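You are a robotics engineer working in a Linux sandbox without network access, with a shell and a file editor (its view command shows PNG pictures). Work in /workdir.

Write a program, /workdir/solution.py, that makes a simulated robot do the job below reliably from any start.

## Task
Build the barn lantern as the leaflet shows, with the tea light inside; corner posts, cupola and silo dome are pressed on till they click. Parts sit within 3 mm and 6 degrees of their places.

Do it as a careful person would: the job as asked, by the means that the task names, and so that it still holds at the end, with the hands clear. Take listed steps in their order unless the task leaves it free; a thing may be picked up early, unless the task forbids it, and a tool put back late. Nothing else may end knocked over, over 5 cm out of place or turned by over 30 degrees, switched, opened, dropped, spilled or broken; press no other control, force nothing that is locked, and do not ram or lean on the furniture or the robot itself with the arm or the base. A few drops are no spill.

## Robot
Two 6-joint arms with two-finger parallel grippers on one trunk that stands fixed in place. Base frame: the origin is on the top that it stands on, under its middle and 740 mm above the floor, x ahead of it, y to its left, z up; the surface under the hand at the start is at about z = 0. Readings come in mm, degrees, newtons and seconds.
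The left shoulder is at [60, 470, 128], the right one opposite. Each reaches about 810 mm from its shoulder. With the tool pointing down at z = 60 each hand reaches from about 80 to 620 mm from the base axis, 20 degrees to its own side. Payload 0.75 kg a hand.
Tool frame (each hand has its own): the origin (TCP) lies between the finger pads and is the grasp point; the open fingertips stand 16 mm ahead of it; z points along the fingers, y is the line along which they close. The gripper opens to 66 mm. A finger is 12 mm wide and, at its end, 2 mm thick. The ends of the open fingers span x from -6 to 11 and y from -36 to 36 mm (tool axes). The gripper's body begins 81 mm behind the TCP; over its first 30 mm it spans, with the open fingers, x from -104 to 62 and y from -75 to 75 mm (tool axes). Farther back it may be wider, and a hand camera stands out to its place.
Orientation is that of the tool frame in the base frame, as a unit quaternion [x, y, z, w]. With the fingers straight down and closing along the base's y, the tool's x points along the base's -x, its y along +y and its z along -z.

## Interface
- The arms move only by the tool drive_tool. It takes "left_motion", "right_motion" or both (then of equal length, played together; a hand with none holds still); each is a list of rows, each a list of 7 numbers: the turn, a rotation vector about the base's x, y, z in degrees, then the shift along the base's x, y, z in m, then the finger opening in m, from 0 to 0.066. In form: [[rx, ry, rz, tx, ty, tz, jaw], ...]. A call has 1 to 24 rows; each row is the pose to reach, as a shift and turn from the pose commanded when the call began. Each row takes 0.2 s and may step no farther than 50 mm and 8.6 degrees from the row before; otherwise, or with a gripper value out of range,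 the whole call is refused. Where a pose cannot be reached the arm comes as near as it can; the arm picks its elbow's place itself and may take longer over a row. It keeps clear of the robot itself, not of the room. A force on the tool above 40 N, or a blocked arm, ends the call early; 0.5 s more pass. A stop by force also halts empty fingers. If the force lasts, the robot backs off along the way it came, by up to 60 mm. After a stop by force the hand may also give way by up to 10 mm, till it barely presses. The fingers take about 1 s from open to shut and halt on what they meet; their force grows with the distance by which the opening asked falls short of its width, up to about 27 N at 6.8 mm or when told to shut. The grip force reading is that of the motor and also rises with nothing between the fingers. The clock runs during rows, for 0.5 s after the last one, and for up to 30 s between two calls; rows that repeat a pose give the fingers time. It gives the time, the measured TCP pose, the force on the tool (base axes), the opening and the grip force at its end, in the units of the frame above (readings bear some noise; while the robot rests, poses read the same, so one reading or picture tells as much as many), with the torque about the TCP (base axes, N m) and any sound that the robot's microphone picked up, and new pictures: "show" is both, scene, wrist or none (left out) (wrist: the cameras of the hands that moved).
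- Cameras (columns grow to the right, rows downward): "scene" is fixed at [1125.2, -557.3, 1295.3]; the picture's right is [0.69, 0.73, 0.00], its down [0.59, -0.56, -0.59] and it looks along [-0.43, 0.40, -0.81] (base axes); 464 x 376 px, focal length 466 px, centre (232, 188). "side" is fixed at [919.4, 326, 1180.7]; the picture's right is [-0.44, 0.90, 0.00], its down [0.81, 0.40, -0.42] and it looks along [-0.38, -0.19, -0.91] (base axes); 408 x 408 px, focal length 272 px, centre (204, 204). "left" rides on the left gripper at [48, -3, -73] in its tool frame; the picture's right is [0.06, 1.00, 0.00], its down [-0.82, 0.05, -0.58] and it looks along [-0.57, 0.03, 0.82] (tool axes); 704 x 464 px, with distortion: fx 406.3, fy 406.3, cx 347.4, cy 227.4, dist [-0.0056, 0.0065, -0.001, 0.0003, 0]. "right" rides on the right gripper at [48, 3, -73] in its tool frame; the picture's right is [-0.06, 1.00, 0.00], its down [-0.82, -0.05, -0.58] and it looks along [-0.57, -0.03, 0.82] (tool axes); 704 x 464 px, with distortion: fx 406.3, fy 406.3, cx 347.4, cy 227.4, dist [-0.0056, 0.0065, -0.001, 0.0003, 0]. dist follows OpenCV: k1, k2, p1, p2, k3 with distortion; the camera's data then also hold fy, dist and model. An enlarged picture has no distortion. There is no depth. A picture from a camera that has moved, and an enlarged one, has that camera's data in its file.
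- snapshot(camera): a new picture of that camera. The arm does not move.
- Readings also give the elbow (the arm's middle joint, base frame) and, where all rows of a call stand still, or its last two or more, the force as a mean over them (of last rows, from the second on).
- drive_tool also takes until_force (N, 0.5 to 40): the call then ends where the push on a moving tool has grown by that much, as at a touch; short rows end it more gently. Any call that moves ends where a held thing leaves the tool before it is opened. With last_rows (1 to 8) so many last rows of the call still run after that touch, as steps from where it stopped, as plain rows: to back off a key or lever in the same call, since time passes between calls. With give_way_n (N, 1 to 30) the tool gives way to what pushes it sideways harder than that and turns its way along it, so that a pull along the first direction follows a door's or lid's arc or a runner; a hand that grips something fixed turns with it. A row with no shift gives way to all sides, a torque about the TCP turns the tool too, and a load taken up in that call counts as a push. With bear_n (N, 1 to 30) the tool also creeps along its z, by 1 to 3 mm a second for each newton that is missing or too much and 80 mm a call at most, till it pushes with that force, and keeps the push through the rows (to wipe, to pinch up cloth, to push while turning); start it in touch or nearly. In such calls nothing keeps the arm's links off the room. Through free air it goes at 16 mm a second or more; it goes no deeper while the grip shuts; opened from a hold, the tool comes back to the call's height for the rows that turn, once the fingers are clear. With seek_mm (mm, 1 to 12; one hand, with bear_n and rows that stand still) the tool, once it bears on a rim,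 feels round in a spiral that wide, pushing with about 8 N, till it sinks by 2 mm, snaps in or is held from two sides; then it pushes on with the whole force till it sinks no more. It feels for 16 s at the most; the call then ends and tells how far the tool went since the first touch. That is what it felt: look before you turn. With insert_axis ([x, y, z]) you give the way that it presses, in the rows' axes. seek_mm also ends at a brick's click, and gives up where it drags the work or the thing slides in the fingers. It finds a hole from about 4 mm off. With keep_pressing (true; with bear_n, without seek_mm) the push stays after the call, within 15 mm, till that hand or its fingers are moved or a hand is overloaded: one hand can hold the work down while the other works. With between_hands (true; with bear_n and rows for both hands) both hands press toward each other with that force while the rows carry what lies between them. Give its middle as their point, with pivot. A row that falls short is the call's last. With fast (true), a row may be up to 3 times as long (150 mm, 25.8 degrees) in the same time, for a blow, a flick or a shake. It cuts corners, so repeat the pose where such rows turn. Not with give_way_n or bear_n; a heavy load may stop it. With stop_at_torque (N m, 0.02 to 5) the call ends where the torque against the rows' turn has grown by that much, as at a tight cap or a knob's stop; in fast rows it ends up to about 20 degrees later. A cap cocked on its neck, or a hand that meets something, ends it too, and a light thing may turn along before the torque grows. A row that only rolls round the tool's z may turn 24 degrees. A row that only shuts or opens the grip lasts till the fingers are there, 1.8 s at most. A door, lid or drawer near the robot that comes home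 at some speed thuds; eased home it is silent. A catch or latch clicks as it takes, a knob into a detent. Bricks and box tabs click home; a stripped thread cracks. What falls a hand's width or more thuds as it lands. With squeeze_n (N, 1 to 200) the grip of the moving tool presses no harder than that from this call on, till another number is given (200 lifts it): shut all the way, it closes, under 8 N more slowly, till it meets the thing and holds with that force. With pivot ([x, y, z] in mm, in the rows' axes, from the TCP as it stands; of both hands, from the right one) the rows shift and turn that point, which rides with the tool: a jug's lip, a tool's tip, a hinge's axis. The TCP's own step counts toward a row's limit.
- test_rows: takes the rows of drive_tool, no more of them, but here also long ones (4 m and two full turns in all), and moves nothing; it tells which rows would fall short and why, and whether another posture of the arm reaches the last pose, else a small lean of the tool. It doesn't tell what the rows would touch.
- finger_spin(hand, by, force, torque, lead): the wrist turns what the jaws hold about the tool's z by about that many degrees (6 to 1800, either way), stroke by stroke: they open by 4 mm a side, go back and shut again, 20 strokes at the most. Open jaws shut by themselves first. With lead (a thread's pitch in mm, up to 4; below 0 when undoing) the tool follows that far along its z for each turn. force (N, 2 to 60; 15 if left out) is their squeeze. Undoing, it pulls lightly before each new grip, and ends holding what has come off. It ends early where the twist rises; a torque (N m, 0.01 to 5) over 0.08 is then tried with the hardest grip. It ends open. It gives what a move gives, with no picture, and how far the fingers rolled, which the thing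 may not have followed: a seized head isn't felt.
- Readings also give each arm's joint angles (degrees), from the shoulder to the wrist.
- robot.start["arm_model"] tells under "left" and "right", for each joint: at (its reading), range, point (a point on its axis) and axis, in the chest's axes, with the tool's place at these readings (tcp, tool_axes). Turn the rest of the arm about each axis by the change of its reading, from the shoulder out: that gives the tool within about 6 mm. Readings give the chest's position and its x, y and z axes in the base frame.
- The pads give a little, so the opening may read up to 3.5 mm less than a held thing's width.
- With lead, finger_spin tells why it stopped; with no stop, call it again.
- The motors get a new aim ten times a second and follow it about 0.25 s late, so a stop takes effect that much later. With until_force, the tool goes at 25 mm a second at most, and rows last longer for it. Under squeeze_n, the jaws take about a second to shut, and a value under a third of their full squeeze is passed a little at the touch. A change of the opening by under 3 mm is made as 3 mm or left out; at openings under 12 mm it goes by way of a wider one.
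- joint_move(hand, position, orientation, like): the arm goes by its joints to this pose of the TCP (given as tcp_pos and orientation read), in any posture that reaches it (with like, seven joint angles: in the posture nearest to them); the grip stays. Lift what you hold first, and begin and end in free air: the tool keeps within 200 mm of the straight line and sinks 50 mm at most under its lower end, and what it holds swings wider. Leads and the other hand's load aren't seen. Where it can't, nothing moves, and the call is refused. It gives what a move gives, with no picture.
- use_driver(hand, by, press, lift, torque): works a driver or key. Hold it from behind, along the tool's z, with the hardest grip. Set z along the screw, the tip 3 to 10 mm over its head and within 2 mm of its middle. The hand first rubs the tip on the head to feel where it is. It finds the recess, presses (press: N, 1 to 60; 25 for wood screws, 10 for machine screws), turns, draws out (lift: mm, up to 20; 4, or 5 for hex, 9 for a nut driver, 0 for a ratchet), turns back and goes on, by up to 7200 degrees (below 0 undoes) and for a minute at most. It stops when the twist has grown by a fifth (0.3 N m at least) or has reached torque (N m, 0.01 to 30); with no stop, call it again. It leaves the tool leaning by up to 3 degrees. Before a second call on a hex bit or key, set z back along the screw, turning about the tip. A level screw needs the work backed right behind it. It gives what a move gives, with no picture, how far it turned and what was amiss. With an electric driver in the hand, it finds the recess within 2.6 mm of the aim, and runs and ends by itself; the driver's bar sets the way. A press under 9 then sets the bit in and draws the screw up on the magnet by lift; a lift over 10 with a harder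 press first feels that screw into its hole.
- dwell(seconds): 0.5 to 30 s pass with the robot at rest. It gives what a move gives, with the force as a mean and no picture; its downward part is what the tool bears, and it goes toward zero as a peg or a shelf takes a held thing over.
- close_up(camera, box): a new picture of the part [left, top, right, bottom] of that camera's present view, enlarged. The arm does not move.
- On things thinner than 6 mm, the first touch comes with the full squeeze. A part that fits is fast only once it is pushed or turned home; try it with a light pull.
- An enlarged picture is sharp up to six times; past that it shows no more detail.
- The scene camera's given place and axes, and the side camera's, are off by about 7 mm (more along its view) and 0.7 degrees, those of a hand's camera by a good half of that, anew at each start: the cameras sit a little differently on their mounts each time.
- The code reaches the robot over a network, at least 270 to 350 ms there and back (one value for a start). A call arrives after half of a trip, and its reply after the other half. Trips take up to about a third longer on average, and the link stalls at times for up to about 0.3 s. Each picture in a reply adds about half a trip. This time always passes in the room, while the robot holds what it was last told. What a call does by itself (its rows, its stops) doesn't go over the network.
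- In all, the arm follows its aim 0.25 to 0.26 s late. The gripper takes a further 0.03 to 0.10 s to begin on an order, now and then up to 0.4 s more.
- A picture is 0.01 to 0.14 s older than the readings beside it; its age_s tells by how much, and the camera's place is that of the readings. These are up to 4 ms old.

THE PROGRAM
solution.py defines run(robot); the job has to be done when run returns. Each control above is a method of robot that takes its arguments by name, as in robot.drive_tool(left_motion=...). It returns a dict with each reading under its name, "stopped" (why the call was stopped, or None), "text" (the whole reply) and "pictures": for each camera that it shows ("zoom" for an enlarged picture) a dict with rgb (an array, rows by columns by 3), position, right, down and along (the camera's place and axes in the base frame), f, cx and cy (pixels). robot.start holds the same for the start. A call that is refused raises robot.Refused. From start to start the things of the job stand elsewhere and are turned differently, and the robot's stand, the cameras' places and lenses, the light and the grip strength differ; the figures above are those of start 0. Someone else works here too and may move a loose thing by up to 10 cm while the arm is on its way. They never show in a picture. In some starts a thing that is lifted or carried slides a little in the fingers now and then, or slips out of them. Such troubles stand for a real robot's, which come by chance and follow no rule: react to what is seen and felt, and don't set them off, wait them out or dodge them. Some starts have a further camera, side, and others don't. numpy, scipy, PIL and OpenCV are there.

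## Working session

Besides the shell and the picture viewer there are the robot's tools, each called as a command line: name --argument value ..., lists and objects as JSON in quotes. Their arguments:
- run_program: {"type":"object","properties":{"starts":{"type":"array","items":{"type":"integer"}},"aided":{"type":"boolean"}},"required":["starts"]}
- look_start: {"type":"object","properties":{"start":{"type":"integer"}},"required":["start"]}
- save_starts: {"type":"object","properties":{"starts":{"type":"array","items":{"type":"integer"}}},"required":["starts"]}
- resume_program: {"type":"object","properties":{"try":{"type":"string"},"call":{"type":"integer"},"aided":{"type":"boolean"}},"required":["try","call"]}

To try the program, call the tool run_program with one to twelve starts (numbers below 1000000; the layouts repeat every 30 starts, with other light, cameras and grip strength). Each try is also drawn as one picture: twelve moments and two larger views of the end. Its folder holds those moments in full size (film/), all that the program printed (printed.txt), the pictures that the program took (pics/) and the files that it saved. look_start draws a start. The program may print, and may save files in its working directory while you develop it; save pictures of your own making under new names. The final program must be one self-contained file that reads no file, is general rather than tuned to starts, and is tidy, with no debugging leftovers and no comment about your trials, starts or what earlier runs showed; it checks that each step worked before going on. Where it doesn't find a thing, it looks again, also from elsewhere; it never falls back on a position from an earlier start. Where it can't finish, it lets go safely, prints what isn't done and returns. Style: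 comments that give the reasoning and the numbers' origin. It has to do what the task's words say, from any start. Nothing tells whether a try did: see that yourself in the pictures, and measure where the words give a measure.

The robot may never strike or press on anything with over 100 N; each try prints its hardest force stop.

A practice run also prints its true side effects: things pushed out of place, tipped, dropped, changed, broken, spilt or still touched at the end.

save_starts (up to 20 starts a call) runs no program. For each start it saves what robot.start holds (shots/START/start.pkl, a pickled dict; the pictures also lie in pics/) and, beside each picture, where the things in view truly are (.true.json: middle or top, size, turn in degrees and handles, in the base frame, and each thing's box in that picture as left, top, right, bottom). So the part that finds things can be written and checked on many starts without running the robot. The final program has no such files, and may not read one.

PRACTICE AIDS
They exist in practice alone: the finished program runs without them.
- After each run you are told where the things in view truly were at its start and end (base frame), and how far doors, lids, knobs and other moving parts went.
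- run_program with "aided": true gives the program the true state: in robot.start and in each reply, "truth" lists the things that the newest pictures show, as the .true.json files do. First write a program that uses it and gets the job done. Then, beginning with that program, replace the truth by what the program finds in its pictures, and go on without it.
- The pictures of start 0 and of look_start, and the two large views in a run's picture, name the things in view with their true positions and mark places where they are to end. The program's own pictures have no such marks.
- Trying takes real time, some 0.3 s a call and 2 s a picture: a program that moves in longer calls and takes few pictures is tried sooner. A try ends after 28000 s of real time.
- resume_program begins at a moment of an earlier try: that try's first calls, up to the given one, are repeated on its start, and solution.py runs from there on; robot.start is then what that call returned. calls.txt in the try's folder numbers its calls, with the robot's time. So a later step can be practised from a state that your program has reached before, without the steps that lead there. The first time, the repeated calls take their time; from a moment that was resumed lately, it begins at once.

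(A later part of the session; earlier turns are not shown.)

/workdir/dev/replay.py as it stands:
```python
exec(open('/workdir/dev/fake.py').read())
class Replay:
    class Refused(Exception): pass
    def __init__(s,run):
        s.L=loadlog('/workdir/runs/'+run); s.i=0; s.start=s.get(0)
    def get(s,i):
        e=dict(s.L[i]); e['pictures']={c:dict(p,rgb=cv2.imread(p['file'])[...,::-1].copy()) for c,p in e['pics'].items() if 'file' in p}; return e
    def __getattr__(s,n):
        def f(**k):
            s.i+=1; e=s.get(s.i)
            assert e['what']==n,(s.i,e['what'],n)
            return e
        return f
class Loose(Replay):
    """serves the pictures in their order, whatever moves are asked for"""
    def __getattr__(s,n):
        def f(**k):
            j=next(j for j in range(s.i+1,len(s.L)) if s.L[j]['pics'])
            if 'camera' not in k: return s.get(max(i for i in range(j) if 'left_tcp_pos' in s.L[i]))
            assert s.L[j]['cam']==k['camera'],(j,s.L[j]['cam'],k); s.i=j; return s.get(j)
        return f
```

```bash
cd /workdir && cat src/04_fit.py
```

```text
# ----------------------------------------------------------------------------
# Vision: poses are fitted so that the shapes' lines lie on the pictures' edges
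# ----------------------------------------------------------------------------

class Frame:
    """A pose in its parent's frame. With a shape it is a body that can be seen and touched."""

    def __init__(self, local, parent=None, shape=None, grow=-0.15):
        self.local, self.parent, self.shape = local, parent, shape
        self.grow = grow  # how much larger it counts, where it hides things or is to be kept clear of

    @property
    def world(self):
        return self.local if self.parent is None else self.parent.world @ self.local

    def put(self, world, parent=None):
        self.parent = parent
        self.local = world if parent is None else inv(parent.world) @ world

    def chain(self):
        return [self] + (self.parent.chain() if self.parent else [])

    @property
    def middle(self):
        return apply(self.world, self.shape.middle)


def camera_pose(picture):
    axes = np.c_[picture["right"], picture["down"], picture["along"]]
    return pose(picture["position"], Rotation.from_matrix(axes).as_matrix())


def unhidden(points, eyes, bodies, own=None):
    """Which points have none of these bodies between them and their eye."""
    eyes, free = np.broadcast_to(eyes, points.shape), np.ones(len(points), bool)
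    for body in dict.fromkeys(bodies):
        back, grow = inv(body.world), -0.15 if body is own else body.grow
        free[free] = ~body.shape.hides(apply(back, points[free]), apply(back, eyes[free]), grow)
    return free


class View:
    """A picture, the frame of its camera, and the robot's pieces that stood in the way."""
    BINS = 8

    def __init__(self, picture, camera, screens=()):
        self.picture, self.camera, self.screens = picture, camera, list(screens)
        self.rgb = np.asarray(picture["rgb"])
        self.f = np.array([picture["f"], picture.get("fy", picture["f"])], float)
        self.centre = np.array([picture["cx"], picture["cy"]]) - 0.5  # array index of the axis
        self.dist = np.array(picture["dist"], float) if picture.get("dist") is not None else None
        self.size = np.array(self.rgb.shape[1::-1])
        self.smooth = cv2.GaussianBlur(self.rgb.astype(np.float32), (0, 0), 0.8)
        self.maps = {}

    @property
    def eye(self):
        return self.camera.world[:3, 3]

    def pixels(self, P):
        """Pixels of points given in the camera's frame."""
        xy = P[..., :2] / np.maximum(P[..., 2:], 1.0)
        if self.dist is not None:
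            k1, k2, p1, p2, k3 = self.dist
            x, y = np.clip(xy[..., 0], -2, 2), np.clip(xy[..., 1], -2, 2)
            r2 = x * x + y * y
            xy = xy * (1 + r2 * (k1 + r2 * (k2 + r2 * k3)))[..., None] + np.stack(
                [2 * p1 * x * y + p2 * (r2 + 2 * x * x), p1 * (r2 + 2 * y * y) + 2 * p2 * x * y], -1)
        return xy * self.f + self.centre

    def project(self, points):
        return self.pixels(apply(inv(self.camera.world), points))

    def on_plane(self, pixels, z):
        """Where the rays of these pixels meet the level plane at z."""
        T = self.camera.world
        xy = (np.asarray(pixels, float).reshape(-1, 2) - self.centre) / self.f
        rays = np.c_[xy, np.ones(len(xy))] @ T[:3, :3].T
        return T[:3, 3] + rays * ((z - T[2, 3]) / np.minimum(rays[:, 2:], -0.02))

    def inside(self, uv, margin=2):
        return ((uv > margin) & (uv < self.size - 1 - margin)).all(-1)

    def scale(self, point):
        """Pixels for each millimetre at that point."""
        return self.f[0] / max(apply(inv(self.camera.world), point)[2], 20)

    def shows(self, points, bodies):
        shown = self.inside(self.project(points), 8)
        shown[shown] = unhidden(points[shown], self.eye, [*bodies, *self.screens])
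        return shown

    def outline(self, body, bodies, spacing=5.0, limit=500):
        """Points on the body's visible lines (own frame), their pixels and normals in the picture.

        With None for bodies, nothing but the body itself hides any, not even the picture's edge.
        """
        T = inv(self.camera.world) @ body.world
        L = body.shape.lines
        sight = unit(inv(T)[:3, 3] - (L[:, :3] + L[:, 3:6]) / 2)
        f1, f2 = (sight * L[:, 6:9]).sum(1), (sight * L[:, 9:12]).sum(1)
        L = L[(f1 * f2 < 0) | ((L[:, 12] > 0) & (np.maximum(f1, f2) > 0.1))]
        a, b = apply(T, L[:, :3]), apply(T, L[:, 3:6])
        length = np.linalg.norm(self.pixels(a) - self.pixels(b), axis=1) * (np.minimum(a[:, 2], b[:, 2]) > 15)
        ends = np.r_[0, np.cumsum(length)]
        s = np.arange(spacing / 2, ends[-1], max(spacing, ends[-1] / (8 * limit)))
        i = np.searchsorted(ends, s, "right") - 1
        along = L[i, 3:6] - L[i, :3]
        P = L[i, :3] + along * ((s - ends[i]) / length[i])[:, None]
        uv = self.pixels(apply(T, P))
        keep = np.flatnonzero(self.inside(uv) | (bodies is None))
        keep = keep[::len(keep) // (2 * limit) + 1]
        hiders = [body] if bodies is None else [body, *bodies, *self.screens]
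        keep = keep[unhidden(apply(body.world, P[keep]), self.eye, hiders, body)]
        P, uv = P[keep], uv[keep]
        t = unit(self.pixels(apply(T, P + 0.1 * unit(along[keep]))) - uv)
        return P, uv, t[:, ::-1] * (1, -1)

    def edges_across(self, uv, normals, reach):
        """The strongest edges on each search line: offsets in pixels, and strengths from 0 to 1."""
        steps = np.arange(-reach - 2, reach + 3, dtype=float)
        tangents = normals[:, ::-1] * (1, -1)
        profile = 0
        for side in (-1.5, 0, 1.5):
            at = ((uv + side * tangents)[:, None] + steps[:, None] * normals[:, None]).astype(np.float32)
            profile = profile + cv2.remap(self.smooth, at, None, cv2.INTER_LINEAR, borderMode=cv2.BORDER_REPLICATE) / 3
        slope = np.linalg.norm(profile[:, 2:] - profile[:, :-2], axis=2) / 2
        before, mid, after = slope[:, :-2], slope[:, 1:-1], slope[:, 2:]
        peak = (mid >= before) & (mid > after)
        offset = steps[2:-2] + 0.5 * (before - after) / np.minimum(before - 2 * mid + after, -1e-6) * peak
        # Grain gives slopes up to about 2 grey levels a pixel; from 10 on an edge is beyond doubt.
        strength = np.clip(mid - 1.5, 0, None) * peak
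        best = np.argsort(-strength, axis=1)[:, :6]
        strength = np.take_along_axis(strength, best, 1)
        return np.take_along_axis(offset, best, 1), strength / (strength + 4)

    def edge_maps(self, slack):
        """For each direction of a normal, how much of such an edge lies within slack pixels, in per cent.

        Returns the maps, and how many pixels lie between their entries.
        """
        stride = (slack + 1) // 2
        if slack not in self.maps:
            gx, gy = (cv2.Sobel(self.smooth, cv2.CV_32F, *d, scale=1 / 8) for d in ((1, 0), (0, 1)))
            xx, xy, yy = (cv2.GaussianBlur((a * b).sum(2), (0, 0), 0.7) for a, b in ((gx, gx), (gx, gy), (gy, gy)))
            maps = []
            for a in np.arange(self.BINS) * np.pi / self.BINS:
                c, s = np.float32(np.cos(a)), np.float32(np.sin(a))
                across = np.sqrt(np.abs(c * c * xx + 2 * c * s * xy + s * s * yy))
                along = np.sqrt(np.abs(s * s * xx - 2 * c * s * xy + c * c * yy))
                g = np.clip(across - 2 * along - 0.8, 0, None)
                g = cv2.dilate(g / (g + 4), np.ones((2 * slack - 1,) * 2, np.uint8))
                # Amid clutter an edge is met by chance, so it counts for less there.
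                g = cv2.GaussianBlur(g, (0, 0), 0.6 * slack) - 0.6 * cv2.blur(g, (8 * slack + 9,) * 2)
                maps.append(np.pad(np.int8(100 * g[::stride, ::stride][1:-1, 1:-1]), 1))
            self.maps[slack] = np.array(maps)
        return self.maps[slack], stride

    def tinted(self, points, hue):
        """Which points are seen within about 7 mm of a strong colour with this hue, in degrees."""
        h, s, v = cv2.split(cv2.cvtColor(self.smooth / 255, cv2.COLOR_RGB2HSV))
        mask = np.uint8((np.abs(wrap(h - hue)) < 22) & (s > 0.4) & (v > 0.12))
        mask = cv2.dilate(mask, np.ones((int(14 * self.scale(self.on_plane(self.size / 2, 0)[0])) + 1,) * 2, np.uint8))
        columns, rows = np.clip(self.project(points), 0, self.size - 1).astype(int).T
        return mask[rows, columns] > 0

    def bins(self, normals):
        return np.round(np.arctan2(normals[:, 1], normals[:, 0]) * self.BINS / np.pi).astype(int) % self.BINS


def coloured(views, points, hue, share, bodies):
    """Which points have this hue in more than that share of the views that show them."""
    tints = np.array([view.tinted(points, hue) for view in views])
    some = tints.any(0)
    some[some] = sum(view.shows(points[some], bodies) * (tint[some] - share) for view, tint in zip(views, tints)) > 0
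    return some


def scan(views, body, T, shifts, slack, bodies=None, shown=None):
    """How well the body's lines lie within slack mm of edges, at pose T plus each shift.

    Over small shifts the bodies hide the same lines; else shown tells for each view and shift whether it is in sight.
    """
    total, count = np.zeros(len(shifts)), np.full(len(shifts), 15.0 * len(views) ** 0.5)
    for view, there in zip(views, shown or np.ones((len(views), len(shifts)), bool)):
        if there.any():
            ghost = Frame(pose(shifts[there].mean(0)) @ T, None, body.shape)
            P, _, normals = view.outline(ghost, bodies, 3, 60 if shown else 150)
            maps, stride = view.edge_maps(int(np.clip(round(slack * view.scale(ghost.middle)), 1, 8)))
            C, (height, width), centre = view.camera.world, maps.shape[1:], np.float32(view.centre / stride + 0.5)
            near = np.float32(apply(inv(C) @ T, P)) + np.float32(shifts[there] @ C[:3, :3])[:, None]
            depth = np.maximum(near[..., 2], 10) / np.float32(view.f[0] / stride)
            u = np.clip((near[..., 0] / depth + centre[0]).astype(int), 0, width - 1)
            v = np.clip((near[..., 1] / depth + centre[1]).astype(int), 0, height - 1)
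            total[there] += maps.take((view.bins(normals) * height + v) * width + u).sum(1) / 100
            count[there] += len(P)
    return total / count


def fit(views, seen, free, bodies=(), slack=(3.0, 1.0)):
    """Moves the free frames until the seen bodies' lines lie on edges in all views.

    free maps each frame to how well it is known: six deviations (mm, degrees) about its own axes.
    slack gives for each round how far, in mm, a line may lie from its edge. Every point weighs all
    edges near it, ever more narrowly, so that shadows and clutter lose their pull.
    Returns for each seen body and view the number of points, and the share that lie on an edge.
    """
    column = {f: slice(6 * i, 6 * i + 6) for i, f in enumerate(free)}
    start = {f: f.local.copy() for f in free}
    # Sizes are known only to some tenths of a millimetre, so a small thing's size says little about its distance.
    swell = np.zeros(len(seen))
    prior = 1 / np.r_[np.ravel(list(free.values())), [0.3 / body.shape.radius ** 1.15 for body in seen]] ** 2
    report = {}
    for reach_mm in slack:
        sets = []
        for view, (k, body) in itertools.product(views, enumerate(seen)):
            P, uv, normals = view.outline(body, bodies)
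            report[body, view] = (0, 0.0)
            if len(P) >= 4:
                reach = int(np.clip(reach_mm * view.scale(body.middle), 3, 60))
                offsets, strengths = view.edges_across(uv, normals, reach)
                sets.append((view, k, P, normals, (uv * normals).sum(1)[:, None] + offsets, strengths, reach))
        for step in range(7):
            H = np.diag(prior)
            g = -prior * np.concatenate([untwist(inv(start[f]) @ f.local) for f in free] + [swell])
            for view, k, P, normals, edges, strengths, reach in sets:
                body, C = seen[k], view.camera.world
                W = apply(body.world, P + swell[k] * (P - body.shape.middle))
                Pc = apply(inv(C), W)
                miss = edges - (view.pixels(Pc) * normals).sum(1)[:, None]
                width = max(0.9, 0.15 * view.f[0] / Pc[0, 2], reach * 0.6 ** (step + 1))
                like = strengths * np.exp(-0.5 * (miss / width) ** 2)
                share = like / (like.sum(1, keepdims=True) + 0.12)
                weight = share.sum(1)
                error = (share * miss).sum(1) / (weight + 1e-9)
                # Neighbouring points err alike, hence the extra 1.5 pixels.
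                weight = weight / (width + 1.5) ** 2
                n = normals * view.f / Pc[:, 2:]
                pull = np.c_[n, -(n * Pc[:, :2]).sum(1) / Pc[:, 2]] @ C[:3, :3].T
                J = np.zeros((len(P), len(prior)))
                J[:, k - len(seen)] = (pull * (W - body.middle)).sum(1)
                for sign, frame in ((1, body), (-1, view.camera)):
                    for f in set(frame.chain()) & set(free):
                        F = f.world
                        J[:, column[f]] += sign * np.c_[pull @ F[:3, :3],
                                                        np.radians(np.cross(W - F[:3, 3], pull)) @ F[:3, :3]]
                H += J.T @ (J * weight[:, None])
                g += J.T @ (weight * error)
                near = np.abs(miss) < max(1.6, 0.25 * view.f[0] / Pc[0, 2])
                report[body, view] = (len(P), float(((strengths > 0.15) & near).any(1).mean()))
            change = np.linalg.solve(H, g)
            swell += change[-len(seen):]
            for f in free:
                f.local = f.local @ twist(change[column[f]])
    return report


def tally(report, bodies):
    counts = np.array([v for (body, _), v in report.items() if body in bodies] + [(6, 0.0)])
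    return counts[:, 0].sum(), counts.prod(1).sum()


def agreement(report, *bodies):
    """The share of the bodies' lines that fit found on edges; few points count for less."""
    points, hits = tally(report, bodies)
    return hits / points


def refuted(report, *bodies, below=0.45):
    """Whether enough of the bodies should have been in sight to say that they are not there."""
    points, hits = tally(report, bodies)
    return points > 60 and hits < below * points


def cameras_of(views):
    """The hands' cameras as free frames, with the play that the calibration leaves them."""
    return {view.camera.parent: (0.6, 0.6, 0.6, 0.2, 0.2, 0.2) for view in views if view.camera.parent}


def refit(views, body, T, play, bodies, slack):
    """Fits the body from pose T on, with play given in the table's axes. Returns agreement and pose."""
    pivot = Frame(pose(apply(T, body.shape.middle)))
    ghost = Frame(inv(pivot.world) @ T, pivot, body.shape)
    cameras = {frame: frame.local for frame in cameras_of(views)}
    report = fit(views, [ghost], {pivot: play, **cameras_of(views)}, [b for b in bodies if b is not body], slack)
    for frame in cameras:  # this is only a trial
        frame.local = cameras[frame]
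    return agreement(report, ghost), ghost.world


Match = collections.namedtuple("Match", "sharpness agreement pose")


def search(views, body, turns, places, play, bodies, slack, tile=130.0, tries=6):
    """Tries the body with each turn at each place, fits the likeliest and returns them, best first."""
    hints, others = [], [b for b in bodies if b is not body]
    tiles = np.floor((places[:, :2] - places[:, :2].min(0)) / tile) @ (1, 1000)
    for here in (places[tiles == t] for t in np.unique(tiles)):
        sight = {"bodies": others}
        if np.ptp(places, axis=0).max() > 45:
            big = body.shape.radius > 100  # then enough of it shows even if its middle is hidden
            sight = {"shown": [view.shows(here + apply(turns[0], body.shape.middle), others) | big for view in views]}
        for R in turns:
            scores = scan(views, body, R, here, slack, **sight)
            hints.append((scores.max(), pose(here[scores.argmax()]) @ R))
    matches, tried = [], []
    for _, T in sorted(hints, key=lambda hint: -hint[0]):
        corners = apply(T, body.shape.corners)
        if len(tried) < tries and all(np.abs(corners - other).max() > 4 * slack for other in tried):
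            tried.append(corners)
            share, T = refit(views, body, T, play, bodies, (2 * slack, slack, slack / 2))
            matches.append(Match(scan(views, body, T, np.zeros((1, 3)), 0, others)[0], share, T))
    return sorted(matches, key=lambda match: -match.sharpness * match.agreement)
```

```bash
cd /workdir && cat dev/sub.py dev/cache.py dev/loc.py dev/views.py; cat dev/hook.py; ls runs | tail -15; ls runs/026_start70 | head -30; ls runs/026_start70/pics | wc -l
```

```text
def sub(f,a,b):
    f=f if '/' in f else [x for x in __import__('glob').glob('/workdir/src/*.py') if f in x.split('/')[-1]][0]
    s=open(f).read(); assert s.count(a)==1,(f,a,s.count(a)); open(f,'w').write(s.replace(a,b))
def between(f,a,z,b):
    f=f if '/' in f else [x for x in __import__('glob').glob('/workdir/src/*.py') if f in x.split('/')[-1]][0]
    s=open(f).read(); assert s.count(a)==1,(f,a,s.count(a)); i=s.index(a); j=s.index(z,i+1) if z else len(s); open(f,'w').write(s[:i]+b+s[j:])
# pickles the builder and the survey views at the first locate
import sys,resource
exec(open('/workdir/dev/views.py').read())
class Done(Exception): pass
def g(s,p,views,*a):
    for v in views: v.maps={}; v.smooth=None
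    r.L=[{k:e.get(k) for k in ('truth',)} for e in r.L[:r.i+1]]
    pickle.dump((B,views),open(f'/workdir/data/loc_{run}.pkl','wb')); raise Done
Eyes.locate=g
for run in sys.argv[1:]:
    t=time.process_time(); r=Loose(run); B=Builder(r)
    try: B.eyes.take_stock()
    except Done: print(run,'ok',[p.name for p in B.bench.parts if not p.known and not p.kind.stands],end=' ')
    except Exception as e: print(run,repr(e)[:100],end=' ')
    print('%.0fs %dMB'%(time.process_time()-t,resource.getrusage(0).ru_maxrss//1000),flush=True)
import sys,resource
exec(open('/workdir/dev/views.py').read())
def load(run):
    B,views=pickle.load(open(f'/workdir/data/loc_{run}.pkl','rb'))
    for v in views: v.smooth=cv2.GaussianBlur(v.rgb.astype(np.float32),(0,0),0.8)
    for p in B.bench.parts: p.kind=KIT[p.name]; p.shape=p.kind.shape
    return B,views,B.bench.hands[0].robot
Replay.__setstate__=lambda s,d:s.__dict__.update(d)
def err(B,r,p):
    T=[np.array(t['centre']) for e in r.L for t in e.get('truth') or [] if NAMES.get(t['name'])==p.name]
    return min(np.linalg.norm(p.middle-B.bench.base.middle+true_of(r,'base',5)['centre']-t) for t in T) if T else -1
if __name__=='__main__' and not os.environ.get('LIB'):
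  for run in sys.argv[1:]:
    B,views,r=load(run); out=[]
    for p in sorted(B.bench.parts,key=lambda p:-p.shape.radius):
        if not p.known:
            t=time.process_time(); x=B.eyes.locate(p,views,(470,0),(280,620)); e=err(B,r,p)
            out.append('%s %.2f %.0fs%s'%(p.name[:4],x,time.process_time()-t,' BAD%.0f'%e if e>4 else '')+' t%.0f'%angle_between(p.world[:3,2],UP))
    print(run,'|'.join(out),'%dMB'%(resource.getrusage(0).ru_maxrss//1000),flush=True)
    for v in views: v.maps={}; v.smooth=None

# B,r=at(run,call): bench as at the last STEP before the call; view(B,r,i): the View of log entry i
exec(open('/workdir/dev/replay.py').read())
_h=open('/workdir/dev/hook.py').read(); exec(_h[_h.index('def restore'):_h.index('def b_fill')])
def at(run,call=0):
    r=Replay(run); B=Builder(r); S=pickle.load(open(f'/workdir/runs/{run}/states.pkl','rb')); S=S[max([k for k in S if k<=call] or [min(S)])]
    for d in S['hands']:
        if np.ndim(d['root'])==1: d['root']=pose(d['root'])
    restore(B,S); return B,r
def view(B,r,i):
    e=r.get(i); p=list(e['pictures'].values())[0]
    for h in B.bench.hands: h.read([x for x in r.L[:i] if h.name+'_tcp_pos' in x][-1])
    if e['cam']=='scene': return View(p,B.eyes.scene.lens.camera,B.bench.screens())
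    h=[h for h in B.bench.hands if h.name==e['cam']][0]; h.camera.take=lambda *a:p; return h.look()[0]
def true_of(r,name,i=99999): return [t for e in r.L[:i] for t in (e.get('truth') or []) if name in t['name']][-1]


# ======== dev hooks ========
import pickle,time,traceback,sys,base64,zlib,os
np.set_printoptions(precision=2,suppress=True,linewidth=200)
NAMES={'barn yard base':'base','barn rear wall':'rear wall','led tea light':'tea light','barn silo':'silo','barn door wall':'door wall','barn cupola':'cupola','picket fence':'fence','fish weather vane':'vane','barn side wall':'side wall','silo dome':'dome','barn corner post':'post','barn roof':'roof'}
RESUME=None; STOP_AFTER=None; LINES=[]
def angle_between(a,b): return np.degrees(np.arccos(np.clip(unit(a)@unit(b),-1,1)))
def note(*a):
    LINES.append('%4d %6.1f '%(len(R.log)-1+R.n0,R.log[-1].get('clock') or R.clock)+' '.join('%.2f'%x if isinstance(x,float) else str(x) for x in a))
class Rec:
    def __init__(s,r): s.r=r; s.start=r.start; s.Refused=r.Refused; s.log=[]; s.tag=None; s.truth=[]; s.n0=0; s.clock=0; s.states={}; s.add('start',r.start,{})
    def add(s,what,r,k):
        d={a:b for a,b in r.items() if a!='pictures'}; d['pics']={c:{a:b for a,b in p.items() if a!='rgb'} for c,p in (r.get('pictures') or {}).items()}
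        d.update(what=what,n=len(s.log),args=k,tag=s.tag,cam=k.get('camera'),wall=time.time(),cpu=time.process_time()); s.log.append(d)
        s.clock=r.get('clock') or s.clock
        if r.get('truth') and d['pics']: s.truth=r['truth']+[t for t in s.truth if t['name'] not in [u['name'] for u in r['truth']]]
        if len(s.log)>1:
            if r.get('stopped'): note('STOP',r['stopped'])
            for l in r.get('text','').split('\n'):
                if any(w in l.lower() for w in ('sound','click','thud','crack','heard','short')): note('TEXT',l[:200])
        return r
    def __getattr__(s,n): return lambda **k: s.add(n,getattr(s.r,n)(**k),k)
    def save(s): pickle.dump(s.log,open('log.pkl','wb')); pickle.dump(s.states,open('states.pkl','wb')); open('notes.txt','w').write('\n'.join(LINES)+'\n')
def terr(p):
    c=[t for t in R.truth if NAMES.get(t['name'])==p.name]
    if not c: return '-'
    t=min(c,key=lambda t:np.linalg.norm(p.middle-t['centre']))
    return 'err %s tilt %.0f/%s'%((p.middle-t['centre']).round(1),angle_between(p.world[:3,2],UP),t.get('tilt'))
def overlay(name,views,seen,bodies):
    ims=[]
    for v in views:
        im=np.zeros((464,704,3),'u1'); im[:v.size[1],:v.size[0]]=v.rgb[:464,:704,::-1]
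        for b in seen:
            for u in v.outline(b,bodies,6,2000)[1]: cv2.circle(im,tuple(int(round(a*16)) for a in u),12,(0,255,255) if b is seen[0] else (255,255,0),-1,cv2.LINE_AA,4)
        ims.append(im)
    if ims: cv2.imwrite('ov_%04d_%s.jpg'%(len(R.log)-1+R.n0,name.replace(' ','')),np.hstack(ims))
def wrap_method(cls,name,before=None,after=None):
    f=getattr(cls,name)
    def g(s,*a,**k):
        c=before(s,*a,**k) if before else None
        r=f(s,*a,**k)
        if after: after(s,r,c,*a,**k)
        return r
    setattr(cls,name,g)
def rel(part,seat): return untwist(inv(seat.world)@seat.alike(part.world))
SH=[]
_agreement=agreement
def agreement(*a):
    SH.append(_agreement(*a)); return SH[-1]
def a_gauge(s,r,c,views,part,seat=None,*a,**k):
    s.share,s.tries=max(SH),len(SH)
    P=part.parent.world@pose(PAD) if part.parent else pose(part.middle)
    note('  gauge',part.name,'' if r else 'FAILED','ag',float(s.share),'v%d'%len(views),'t%d'%s.tries,'chg',untwist(inv(P)@part.world@inv(c[0])@P).round(1),terr(part),*(('seat',rel(part,seat).round(1),'base',untwist(inv(c[1])@s.bench.base.world)[[0,1,5]].round(1)) if seat else ()))
    overlay(part.name,views[1::2],[part]+(s.bench.lantern() if seat else []),s.bench.things())
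wrap_method(Eyes,'gauge',lambda s,v,p,*a,**k:(p.world,s.bench.base.world,SH.clear()),a_gauge)
wrap_method(Eyes,'take_stock',None,lambda s,r,c:note('stock',*['%s:%s'%(p.name,terr(p) if p.known else 'UNKNOWN') for p in s.bench.parts if not p.known or p.kind.stands],*[(h.name,h.offsets.round(1).tolist()) for h in s.bench.hands]))
wrap_method(Eyes,'check_base',lambda s,*a:s.bench.base.world,lambda s,r,c,*a:note('  base at',s.bench.base.middle.round(),round(yaw_of(s.bench.base.world)),'chg',untwist(inv(c)@s.bench.base.world).round(1),terr(s.bench.base)))
wrap_method(Eyes,'locate',None,lambda s,r,c,p,*a:note('  locate',p.name,r,p.middle.round(),terr(p)))
wrap_method(Builder,'pick',lambda s,h,p,g:p.world,lambda s,r,c,h,p,g:note('  picked',p.name,'gap',h.gap,'off',untwist(inv(c@g.tool@pose(PAD))@h.tool@pose(PAD))[:3].round(1)))
def b_carry(s,p): note('CARRY',p.part.name,p.hand.name,'cost',float(p.cost),'slant',round(angle_between(p.grasp.tool[:3,2],-UP)),'from',p.part.middle.round(),'to',p.seat.middle.round(),'' if p.seat.parent else 'DETOUR')
def a_carry(s,r,c,p):
    if STOP_AFTER and STOP_AFTER(s,p): raise KeyboardInterrupt
wrap_method(Builder,'carry_out',b_carry,a_carry)
TRACE=None
def tr(s,push=0): TRACE.append('(%.1f %.1f %.1f%s)'%(*(apply(s.tool,TRACE[0][1])-apply(*TRACE[0])),' p%.0f'%push if push else ''))
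def b_lower(s,home,at,*a):
    global TRACE; TRACE=[(home,at)]; tr(s)
def a_lower(s,r,c,*a):
    global TRACE; T=TRACE[1:]; note('  sink','CLICK'*s.bench.clicked,*(T if len(T)<8 else T[:2]+['..%d..'%(len(T)-6)]+T[-4:]),'f%.0f'%s.force[2]); TRACE=None
def a_follow(s,r,c,path,push=0,**k):
    if TRACE: tr(s,push)
wrap_method(Hand,'sink',b_lower,a_lower); wrap_method(Arm,'follow',None,a_follow)
def state(B):
    b=B.bench; st=dict(R.start0); st['pictures']={c:{**{k:v for k,v in p.items() if k!='rgb'},'shape':np.shape(p['rgb'])} for c,p in st['pictures'].items()}; st.pop('truth',0)
    return dict(start=st,clock=R.clock,hands=[{k:getattr(h,k) for k in ('offsets','root','learnt','aim','aim_known','jaw','q','gap')}|{'m':h.mount.local} for h in b.hands],scene=B.eyes.scene.lens.camera.local,
        things=[(t.world,t.known) for t in (b.base,b.leaflet,*b.trays.values(),*b.parts)],seats=[(b.parts.index(x.part),x.clicked) if x.part else None for x in b.seats])
def restore(B,S):
    b=B.bench; B.eyes.ready=True
    for h,d in zip(b.hands,S['hands']):
        for k,v in d.items(): setattr(h,k,v)
        h.mount.local=d['m']; h.frame.local=h.tool
    B.eyes.scene.lens.camera.local=S['scene']
    for t,(T,k) in zip((b.base,b.leaflet,*b.trays.values(),*b.parts),S['things']): t.put(T); t.known=k
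    for x,i in zip(b.seats,S['seats']):
        if i is not None: x.clicked=i[1]; x.fill(b.parts[i[0]])
def b_fill(s,seats,*a):
    if s.eyes.ready: R.states[len(R.log)-1+R.n0]=pickle.loads(pickle.dumps(state(s))); note('STEP',seats[0].name,len(seats)); R.save()
wrap_method(Builder,'look_round',b_fill); wrap_method(Eyes,'take_stock',None,lambda s,r,c:b_fill(BB[0],s.bench.next_seats())); BB=[]; wrap_method(Builder,'__init__',lambda s,*a:BB.append(s))
wrap_method(Eyes,'calibrate',None,lambda s,r,c:note('CAL',r,MISS[0].round(1)))
MISS=[np.zeros(1)]
wrap_method(Eyes,'solve_arms',None,lambda s,r,c,*a:MISS.__setitem__(0,r))
def a_tray(s,r,c,tray):
    if not np.allclose(c,tray.world):
        t=[t for t in R.truth if 'tray' in t['name']]
        t=min(t,key=lambda t:np.linalg.norm(tray.middle[:2]-np.array(t['centre'])[:2])) if t else None
        note('TRAY',untwist(inv(c)@tray.world).round(1),'err now',(tray.middle-t['centre']).round(1) if t else '-','ag',float(SH[-1]) if SH else 0.)
        overlay('tray',[r],[tray],s.bench.things())
wrap_method(Eyes,'check_tray',lambda s,t:t.world,a_tray)
wrap_method(Eyes,'seek',lambda s,p:note('SEEK',p.name))
wrap_method(Builder,'press_home',lambda s,x:note('PRESS',x.name))
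wrap_method(Builder,'confirm',None,lambda s,r,c,h,p,x,**k:note('DONE',p.name,'clicked' if x.clicked else untwist(inv(x.home)@x.local).round(1)))
wrap_method(Builder,'finish',None,lambda s,r,c:_print('seats',sum(x.done for x in s.bench.seats),'setbacks',sum('Setback' in l for l in LINES)))
_print=print
def print(*a):
    note('PRINT',*a)
_run=run
def run(robot):
    global R
    R=Rec(robot)
    if RESUME:
        SS=pickle.loads(zlib.decompress(base64.b64decode(RESUME)))
        n0,S=min(SS,key=lambda x:abs(x[1]['clock']-robot.start['clock']))
        R.n0=n0; st=dict(S['start']); st['pictures']={c:dict(p,rgb=np.zeros(p['shape'],'u1')) for c,p in st['pictures'].items()}; R.start=st
        _init=Builder.__init__
        def init(B,r): _init(B,r); restore(B,S)
        Builder.__init__=init
    R.start0=R.start
    try: _run(R)
    except KeyboardInterrupt: pass
    except Exception as e: note('EXC',*[f.name+':'+f.line[:50] for f in traceback.extract_tb(e.__traceback__)[-4:] if f.name!='g'],repr(e)); _print('EXC',repr(e))
    finally: R.save(); _print('MB',__import__('resource').getrusage(0).ru_maxrss//1024,'cpu %.0f wall %.0f'%(time.process_time(),R.log[-1]['wall']-R.log[0]['wall']))
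025_start45
025_start47
025_start48
026_start38
026_start48
026_start49
026_start60
026_start61
026_start62
026_start63
026_start65
026_start66
026_start67
026_start70
026_start72
calls.txt
film
film.png
log.pkl
notes.txt
ov_0110_vane.jpg
ov_0155_vane.jpg
ov_0163_dome.jpg
ov_0229_tealight.jpg
ov_0251_tealight.jpg
ov_0256_tealight.jpg
ov_0274_tealight.jpg
ov_0281_tealight.jpg
ov_0292_post.jpg
ov_0314_post.jpg
ov_0319_post.jpg
ov_0334_post.jpg
ov_0344_post.jpg
ov_0355_post.jpg
ov_0386_post.jpg
ov_0414_post.jpg
ov_0419_post.jpg
ov_0436_post.jpg
ov_0447_post.jpg
ov_0480_post.jpg
ov_0502_post.jpg
ov_0507_post.jpg
ov_0520_post.jpg
ov_0539_post.jpg
ov_0569_post.jpg
1180
```

```bash
cd /workdir && cat src/10_plan.py
```

```text
# ----------------------------------------------------------------------------
# Planning. Pointing straight down, a hand barely reaches the middle of the table, so it pinches
# a part at a slant that suits both the place where it lies and its seat.
# ----------------------------------------------------------------------------

APPROACH = 45.0   # the fingers come from so far back along their own line
HOVER = 14.0      # a part arrives so far above the mouth of its seat
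LIFT = 22.0       # enough to draw a part out of its holder, or to swing the base over a tray's edge
AWKWARD = 3.0     # the cost of a slant of 43 degrees at both ends; worth looking for another way
HOPELESS = 9.0

# The part goes to seat.world @ spin, which for the finished lantern is the same as seat.world.
# There the fingers open to release.
Plan = collections.namedtuple("Plan", "cost hand part seat grasp spin release", defaults=[None] * 3)


def effort(hand, T, lift):
    """The cost of working at these tool poses, drawing back from them and lifting from them."""
    tilt = np.degrees(np.arccos(np.clip(-T[..., 2, 2], -1, 1)))
    lean = np.degrees(np.arcsin(np.clip(T[..., 2, 1], -1, 1)))
    strain = hand.strain(np.array([T, shift(0, 0, lift) @ T, T @ shift(0, 0, -APPROACH)])).max(0)
    # What has failed before costs more, and so does what lies within about 15 degrees and 30 mm of it.
    misses = [((T - S)[..., :3, :] / (0.4, 0.4, 0.4, 30)) ** 2 for S in hand.shunned]
    return (tilt / 35) ** 2 + (lean / 20) ** 2 + strain + sum(1.5 * np.exp(-miss.sum((-2, -1))) for miss in misses)


def crowding(gap):
    """The cost of passing things so closely. Poses are good to about 2 mm, and the shapes have 1 to spare."""
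    return np.inf if gap < -1 else (max(12 - gap, 0) / 8) ** 2 + max(2 - gap, 0)


def crowding_at(hand, part, at, grasp, lift):
    """The cost of how closely the hand comes to things at a part with pose at, behind and above it.

    Also returns the fingers' opening, which in a tight spot leaves them only 4.5 mm on each side.
    """
    T, flats = at @ grasp.tool, [body for body in hand.bench.flats() if body is not part]
    # The fingertips have to come close to the part, and to what it stands on. The height of that is known
    # well, but its edges only to 3 mm.
    near = [Frame(at, None, part.shape)] + [Frame(shift(0, 0, -3) @ body.world, None, body.shape, 3) for body in flats]

    def cost(opening):
        least = 2 + 4 * separation(gripper(Frame(T), opening), near, 3)
        coming = [(T @ shift(0, 0, -back), opening) for back in (0, APPROACH, APPROACH / 2)]
        for P, gap in *coming, (T, grasp.width), (shift(0, 0, lift) @ T, grasp.width):
            if crowding(least + hand.bench.daring) < HOPELESS:
                least = min(least, hand.clearance(hand.solve(P)[0], gap, [part, hand.other, *flats], 12))
        return crowding(least + hand.bench.daring)

    usual = cost(grasp.opening), grasp.opening
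    return usual if usual[0] < 1 else min(usual, (1 + cost(grasp.width + 9), grasp.width + 9))


def best_grasp(hand, part, start, seat):
    """The cheapest way for this hand to take the part at pose start and to put it into the seat."""
    kind = part.kind
    ends = (start, LIFT), (seat.world, seat.entry + HOVER)
    costs = np.array([effort(hand, at @ kind.tools, lift) for at, lift in ends])
    openings = {}
    while True:  # clearances take long to work out, so only the favourites are checked
        sums = costs.min(2).sum(0) + kind.costs
        row = sums.argmin()
        take, put = costs[:, row].argmin(1)
        if sums[row] >= HOPELESS:
            return Plan(HOPELESS, hand, part, seat)
        doubts = {(0, row, take), (1, row, put)} - set(openings)
        if not doubts:
            grasp = kind.grasp(row, take)._replace(opening=openings[0, row, take])
            return Plan(sums[row], hand, part, seat, grasp, kind.spins[put - take], openings[1, row, put])
        with hand.bench.expecting(seat.earlier):
            for end, _, way in doubts:
                at, lift = ends[end]
                cost, openings[end, row, way] = crowding_at(hand, part, at, kind.grasp(row, way), lift)
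                costs[end, row, way] += cost


def cheapest(plans):
    return min(plans, key=lambda plan: plan.cost)


def best_plan(bench, part, start, seat):
    return cheapest(best_grasp(hand, part, start, seat) for hand in bench.hands)


def next_plan(bench, seats):
    """Shares out the parts among one step's empty seats, and returns the plan to do first."""
    parts = [part for part in bench.loose() if part.known and part.name in [seat.name for seat in seats]]
    plans = [[part.name == seat.name and best_plan(bench, part, part.world, seat) for seat in seats] for part in parts]
    pairs = linear_sum_assignment([[plan.cost ** 2 if plan else 1e4 for plan in row] for row in plans])
    chosen = [plans[i][j] for i, j in zip(*pairs)]
    chosen = [plan for plan in chosen if plan.cost < AWKWARD] or [cheapest(chosen)]

    def hindered(plan):
        with bench.expecting(seat for seat in seats if seat is not plan.seat):
            return best_grasp(plan.hand, plan.part, plan.part.world, plan.seat).cost

    return max(chosen, key=hindered)  # first the one that the others would be most in the way of


def best_press(bench, part):
    """The hand and its pose on the part that suit best to press it home with the fingertips."""
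    height, gap = part.kind.clicks
    # Slanted fingertips, 10 mm wide, touch with their lower corner.
    touches = [turn("y", 180 - slant) @ shift(-PAD[0] - 4 * np.sign(slant), 0, -16) for slant in steps(40, 5)]
    tools = np.array([spin @ flat(0, 0, height, 45) @ touch for spin in part.kind.spins for touch in touches])
    ways = []
    for hand in bench.hands:
        costs = effort(hand, part.world @ tools, LIFT)
        ways += [(costs[i] + crowding(hand.clearance(hand.solve(part.world @ tools[i])[0], gap, [part, hand.other])),
                  hand, Grasp(tools[i], 0, gap)) for i in np.argsort(costs)[:40] if costs[i] < HOPELESS]
    cost, *best = min(ways, key=lambda way: way[0], default=[HOPELESS])
    if cost >= HOPELESS:
        raise Setback(f"no hand can press the {part.name} on")
    return best


def sweep(points, poses, things):
    """For each pose, how near the points of a body in that pose come to the things."""
    least, middle = np.full(len(poses), 30.0), points.mean(0)
    radius = np.linalg.norm(points - middle, axis=1).max()
    for thing in things:
        T = inv(thing.world) @ poses
        near = np.flatnonzero(thing.shape.distance(T[:, :3, :3] @ middle + T[:, :3, 3]) < radius + least)
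        for some in np.array_split(near, len(near) * len(points) // 10000 + 1):  # in portions, to spare memory
            P = points @ np.swapaxes(T[some, :3, :3], 1, 2) + T[some, None, :3, 3]
            gaps = thing.shape.distance(P.reshape(-1, 3)).reshape(P.shape[:2]).min(1) - thing.grow
            least[some] = np.minimum(least[some], gaps)
    return least


def passes_leaflet(hand, T):
    """For many tool poses at once, whether the forearm and the hand keep clear of the leaflet."""
    leaflet, link = hand.bench.leaflet, hand.link
    q = hand.solve(T)[0] + hand.offsets
    elbow = T.copy()
    elbow[:, :3, :3] = Rotation.from_euler("ZYX", np.c_[q[:, 0], q[:, 1] + q[:, 2] - 90, q[:, 3]], True).as_matrix()
    elbow[:, :3, 3] -= link.hand * T[:, :3, 2] + link.fore * elbow[:, :3, 0]
    ridge = leaflet.shape.cloud[leaflet.shape.cloud[:, 2] > 250]
    return ((sweep(ridge, np.linalg.inv(elbow) @ leaflet.world, [Frame(np.eye(4), None, FOREARM, leaflet.grow)]) > 10)
            & (sweep(PALM.corners, T, [leaflet, hand.bench.table]) > 6))


def one_end(hand, part, at, lift):
    """For every other way of holding the part, what it costs with the part at this pose."""
    kind = part.kind
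    costs, best = effort(hand, at @ kind.tools, lift), np.full(len(kind.tools), HOPELESS)
    for row in np.flatnonzero(kind.slants % 10 == 0):
        for way in np.argsort(costs[row]):
            if costs[row, way] < min(best[row] - 0.3, 5):
                cost = costs[row, way] + crowding_at(hand, part, at, kind.grasp(row, way), lift)[0]
                best[row] = min(best[row], cost)
    return np.tile((best + kind.costs)[:, None], kind.ways)


def other_end(hand, kind, known, poses, lift):
    """Roughly the cost of a whole move whose other end is at each of many poses."""
    best = np.full(len(poses), HOPELESS)
    for row, way in sorted(zip(*np.nonzero(known < HOPELESS)), key=known.__getitem__):
        if way % (kind.ways // 12 + 1) == 0:
            worth = np.flatnonzero(known[row, way] < best - 0.2)
            T = poses[worth] @ kind.tools[row, way]
            cost = known[row, way] + effort(hand, T, lift)
            if (good := cost < best[worth] - 0.1).any():
                good[good] = passes_leaflet(hand, T[good])
                best[worth[good]] = cost[good]
    return best


def hemmed_in(bench, part, seat):
    """Whether the part will be much harder to take once the lantern has been built up to its seat."""
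    least = lambda: min(one_end(hand, part, part.world, LIFT).min() for hand in bench.hands)
    now = least()
    with bench.expecting(seat.earlier):
        return least() > now + 1.5


def free_spots(bench, part):
    """Level spots with room for the part. What lies between the trays, the leaflet and the arms is surely table."""
    radius = part.shape.radius
    table = np.vstack([apply(t.world, t.shape.corners) for t in (bench.leaflet, *bench.trays.values())]
                      + [hand.link.shoulder for hand in bench.hands])
    rim = ConvexHull(table[:, :2]).equations
    spots = lattice(np.arange(180, 720, 25), steps(550, 25), [0])
    spots = spots[(spots[:, :2] @ rim[:, :2].T + rim[:, 2]).max(1) < -radius]
    spots[:, 2] = bench.ground(spots)
    spots = spots[spots[:, 2] < YARD]
    disc = np.vstack([np.c_[circle(r), np.full(40, 7)] for r in np.arange(radius + 15, 0, -8)])
    spots = np.array([pose(spot) for spot in spots])
    spots = spots[sweep(disc, spots, [thing for thing in bench.things() if thing is not part]) > 5]
    return [S for S in spots if np.ptp(bench.ground(apply(S, 0.8 * disc))) == 0]


def detours(bench, part, seat):
    """Plans to set the part down on a free spot, from where a better grip takes it on to its seat."""
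    kind = part.kind
    rests = kind.rests[0 if kind.stands else 1:3]
    turns = [resting(kind.shape, turn("z", yaw) @ R) for R in rests for yaw in range(0, 360, 30)]
    poses = np.array([S @ R for S in free_spots(bench, part) for R in turns]).reshape(-1, 4, 4)
    legs = [np.minimum(*[other_end(hand, kind, one_end(hand, part, at, lift), poses, LIFT) for hand in bench.hands])
            for at, lift in ((part.world, LIFT), (seat.world, seat.entry + HOVER))]
    plans, rough = [], np.hypot(*np.maximum(legs, 0))
    while len(plans) < 12 and rough.min(initial=HOPELESS) < min([HOPELESS] + [plan.cost - 0.5 for plan in plans]):
        spot = Seat(part.name, None, poses[rough.argmin()], entry=LIFT - HOVER)
        there, on = best_plan(bench, part, part.world, spot), best_plan(bench, part, spot.world, seat)
        plans.append(there._replace(cost=np.hypot(max(there.cost, 0), on.cost)))
        rough[np.linalg.norm((poses - spot.world)[:, :2, 3], axis=1) < 45] = np.inf
    return plans


def first_seat(bench, part, seat):
    """A flat hand reaches the vane's pin from few sides, so a lying vane first goes on in the turn that suits."""
    if part.name != "vane" or part.world[2, 2] > 0.5:
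        return seat
    holds = (part.kind.costs < 0) & ((part.world @ part.kind.tools)[:, 0, 2, 2] < -0.7)  # by the hub, from above
    taking = {hand: one_end(hand, part, part.world, LIFT).min() for hand in bench.hands}

    def cost(perch):
        in_two = min(max(taking[hand], 0) + one_end(hand, part, perch.world, LIFT)[holds].min() for hand in bench.hands)
        return (in_two + min(best_plan(bench, part, part.world, perch).cost, in_two + 3)
                + best_plan(bench, part, perch.world, seat).cost / 2)

    return min((Seat(part.name, seat.parent, seat.home @ R, seat.earlier) for R in yawed(0, 180, 15)), key=cost)


# ----------------------------------------------------------------------------
# Where the base should stand: both arms have to reach it, and a wall or the fence
# can only be pinched at a slant within its own plane, so its turn matters too.
# ----------------------------------------------------------------------------

GRID = (np.arange(300, 700, 20), np.arange(-300, 301, 10), np.arange(0, 360, 15))  # x, y, yaw


def outlook(bench, steps_left, stances):
    """The squared cost of each of these steps, with the base at each stance."""
    def cost(part, seat):
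        kind, best = part.kind, []
        for hand in bench.hands:
            # What can stand on the table can make a detour, and is then taken at any moderate slant.
            known = np.minimum(taking[part, hand], 2 + (kind.slants[:, None] / 30) ** 2 if kind.stands else HOPELESS)
            for row, way in zip(*np.nonzero(known < AWKWARD + 2)) if kind.ways < Kind.ROUND else ():
                grasp = kind.grasp(row, way)
                fingers = gripper(Frame(seat.world @ grasp.tool), grasp.opening)
                known[row, way] += crowding(separation(fingers, seat.earlier, 12))
            best.append(other_end(hand, kind, known, stances @ inv(bench.base.world) @ seat.world, seat.entry + HOVER))
        return np.minimum(*best) ** 2

    costs, taking = np.zeros((len(steps_left), len(stances))), {}
    for k, step in enumerate(steps_left):
        for name in sorted({seat.name for seat in step}):
            seats = [seat for seat in step if seat.name == name]
            parts = [part for part in bench.loose(name) if part.known]
            taking.update({(p, hand): one_end(hand, p, p.world, LIFT) for p in parts for hand in bench.hands})
            table = [[cost(part, seat) for seat in seats] for part in parts]
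            costs[k] += np.min([sum(row[j] for row, j in zip(table, order))
                                for order in itertools.permutations(range(len(seats)))], axis=0)
        for part, _ in taking:  # by the next step these have left their places
            part.known = False
    for part, _ in taking:
        part.known = True
    return costs


def base_moves(bench):
    """The moves that bring the base to its best stance for now: for each the hand, the grasp and the base's path.

    Also tells whether it should be moved again before some later step.
    """
    base, cells = bench.base, lattice(*GRID)
    here = np.r_[base.world[:2, 3], yaw_of(base.world) % 360]
    start = np.abs(cells - here).sum(1).argmin()
    stances = np.array([flat(x, y, 0, yaw) for x, y, yaw in cells + here - cells[start]])
    others = [thing for thing in bench.things() if thing not in bench.lantern()]
    sole = np.vstack([lattice(steps(98, 7), [-68, 68], [4]), lattice([-98, 98], steps(68, 6.8), [4]),
                      lattice(steps(75, 25), steps(50, 25), [4])])
    clear = lambda height, things, margin: sweep(sole + height * UP, stances, things) > margin
    parts = [thing for thing in others if thing in bench.parts]
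    lies = (clear(0, others, 4) & clear(0, parts, 16) & clear(12, parts, 16)) | (np.arange(len(cells)) == start)
    # While it is empty it may be lifted over the trays' edges; later it is only slid.
    swings = clear(LIFT - 4, others, 8) & clear(LIFT, parts, 16) if len(bench.lantern()) == 1 else lies
    free = np.flatnonzero(lies | swings)
    stances, lies, start, n = stances[free], lies[free], np.searchsorted(free, start), len(free)
    spots = np.c_[cells[free, :2] / (20, 10), 3.83 * np.cos(np.radians(cells[free, 2:] - (0, 90)))]
    a, b = cKDTree(spots).query_pairs(1.8, output_type="ndarray").T  # on this scale each step of the grid is 1

    # A graph with one layer for the base lying free, and one for each way of holding it. Each edge has
    # a cost, and a number of steps for which it stays open before the lantern grows into the hand's way.
    steps_left = [seats for step in bench.steps if (seats := [seat for seat in step if not seat.part])]
    holds, edges = [None], [np.zeros((0, 4))]
    for hand, row in itertools.product(bench.hands, np.flatnonzero(np.isin(base.kind.slants, steps(45, 15)))):
        grasp = base.kind.grasp(row, 0)
        fingers, T = gripper(Frame(base.world @ grasp.tool), grasp.opening), stances @ grasp.tool
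        lasts = sum(separation(fingers, [*bench.lantern()[1:], *step[0].earlier]) > 8 for step in steps_left)
        cost, q = effort(hand, T, LIFT), hand.solve(T)[0]
        if lasts and (good := cost < AWKWARD).any():
            good[good] = passes_leaflet(hand, T[good]) & (sweep(PALM.cloud[::6], T[good], others) > 15)
            joined = good[a] & good[b] & (np.abs(q[a] - q[b]).max(1) < 40)
            layer, at = n * len(holds), np.flatnonzero(good & lies)
            edges += [np.c_[at, layer + at, 0.4 + 0.15 * cost[at], np.full(len(at), lasts)],
                      np.c_[layer + a, layer + b, 0.01 * np.linalg.norm(spots[a] - spots[b], axis=1),
                            np.where(lies[a] & lies[b], lasts, 1)][joined]]
            holds.append((hand, grasp))
    edges, goal = np.vstack(edges), n * len(holds)

    def ways_on(k, ends, prices):
        """For each node the least cost of moving on to one of the ends and paying its price, and the next node."""
        i, j, weights, _ = edges[edges[:, 3] > k].T
        care = 1 + 3 * len(steps_left[k][0].earlier) ** 0.5  # the more it carries, the less gladly it is moved
        pairs = np.r_[i, [goal] * len(ends)], np.r_[j, ends]
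        graph = csr_matrix((np.r_[care * weights, prices], pairs), (goal + 1, goal + 1))
        return dijkstra(graph, directed=False, indices=goal, return_predecessors=True)

    near = np.flatnonzero(np.isfinite(ways_on(0, [start], [1])[0][:n]))
    costs, rest = outlook(bench, steps_left, stances[near]) + 1, np.zeros(n)
    for k in reversed(range(len(costs))):
        rest, onward = ways_on(k, near, costs[k] + rest[near])
    nodes = [start]
    while onward[nodes[-1]] != goal:
        nodes.append(onward[nodes[-1]])
    runs = [(holds[layer], np.array(list(run)) % n) for layer, run in itertools.groupby(nodes, lambda node: node // n)]
    moves = [(*hold, shift(0, 0, 0 if lies[run].all() else LIFT) @ stances[run]) for hold, run in runs if hold]
    return moves, rest[nodes[-1]] < costs[:, near == nodes[-1]].sum() - 0.1
```

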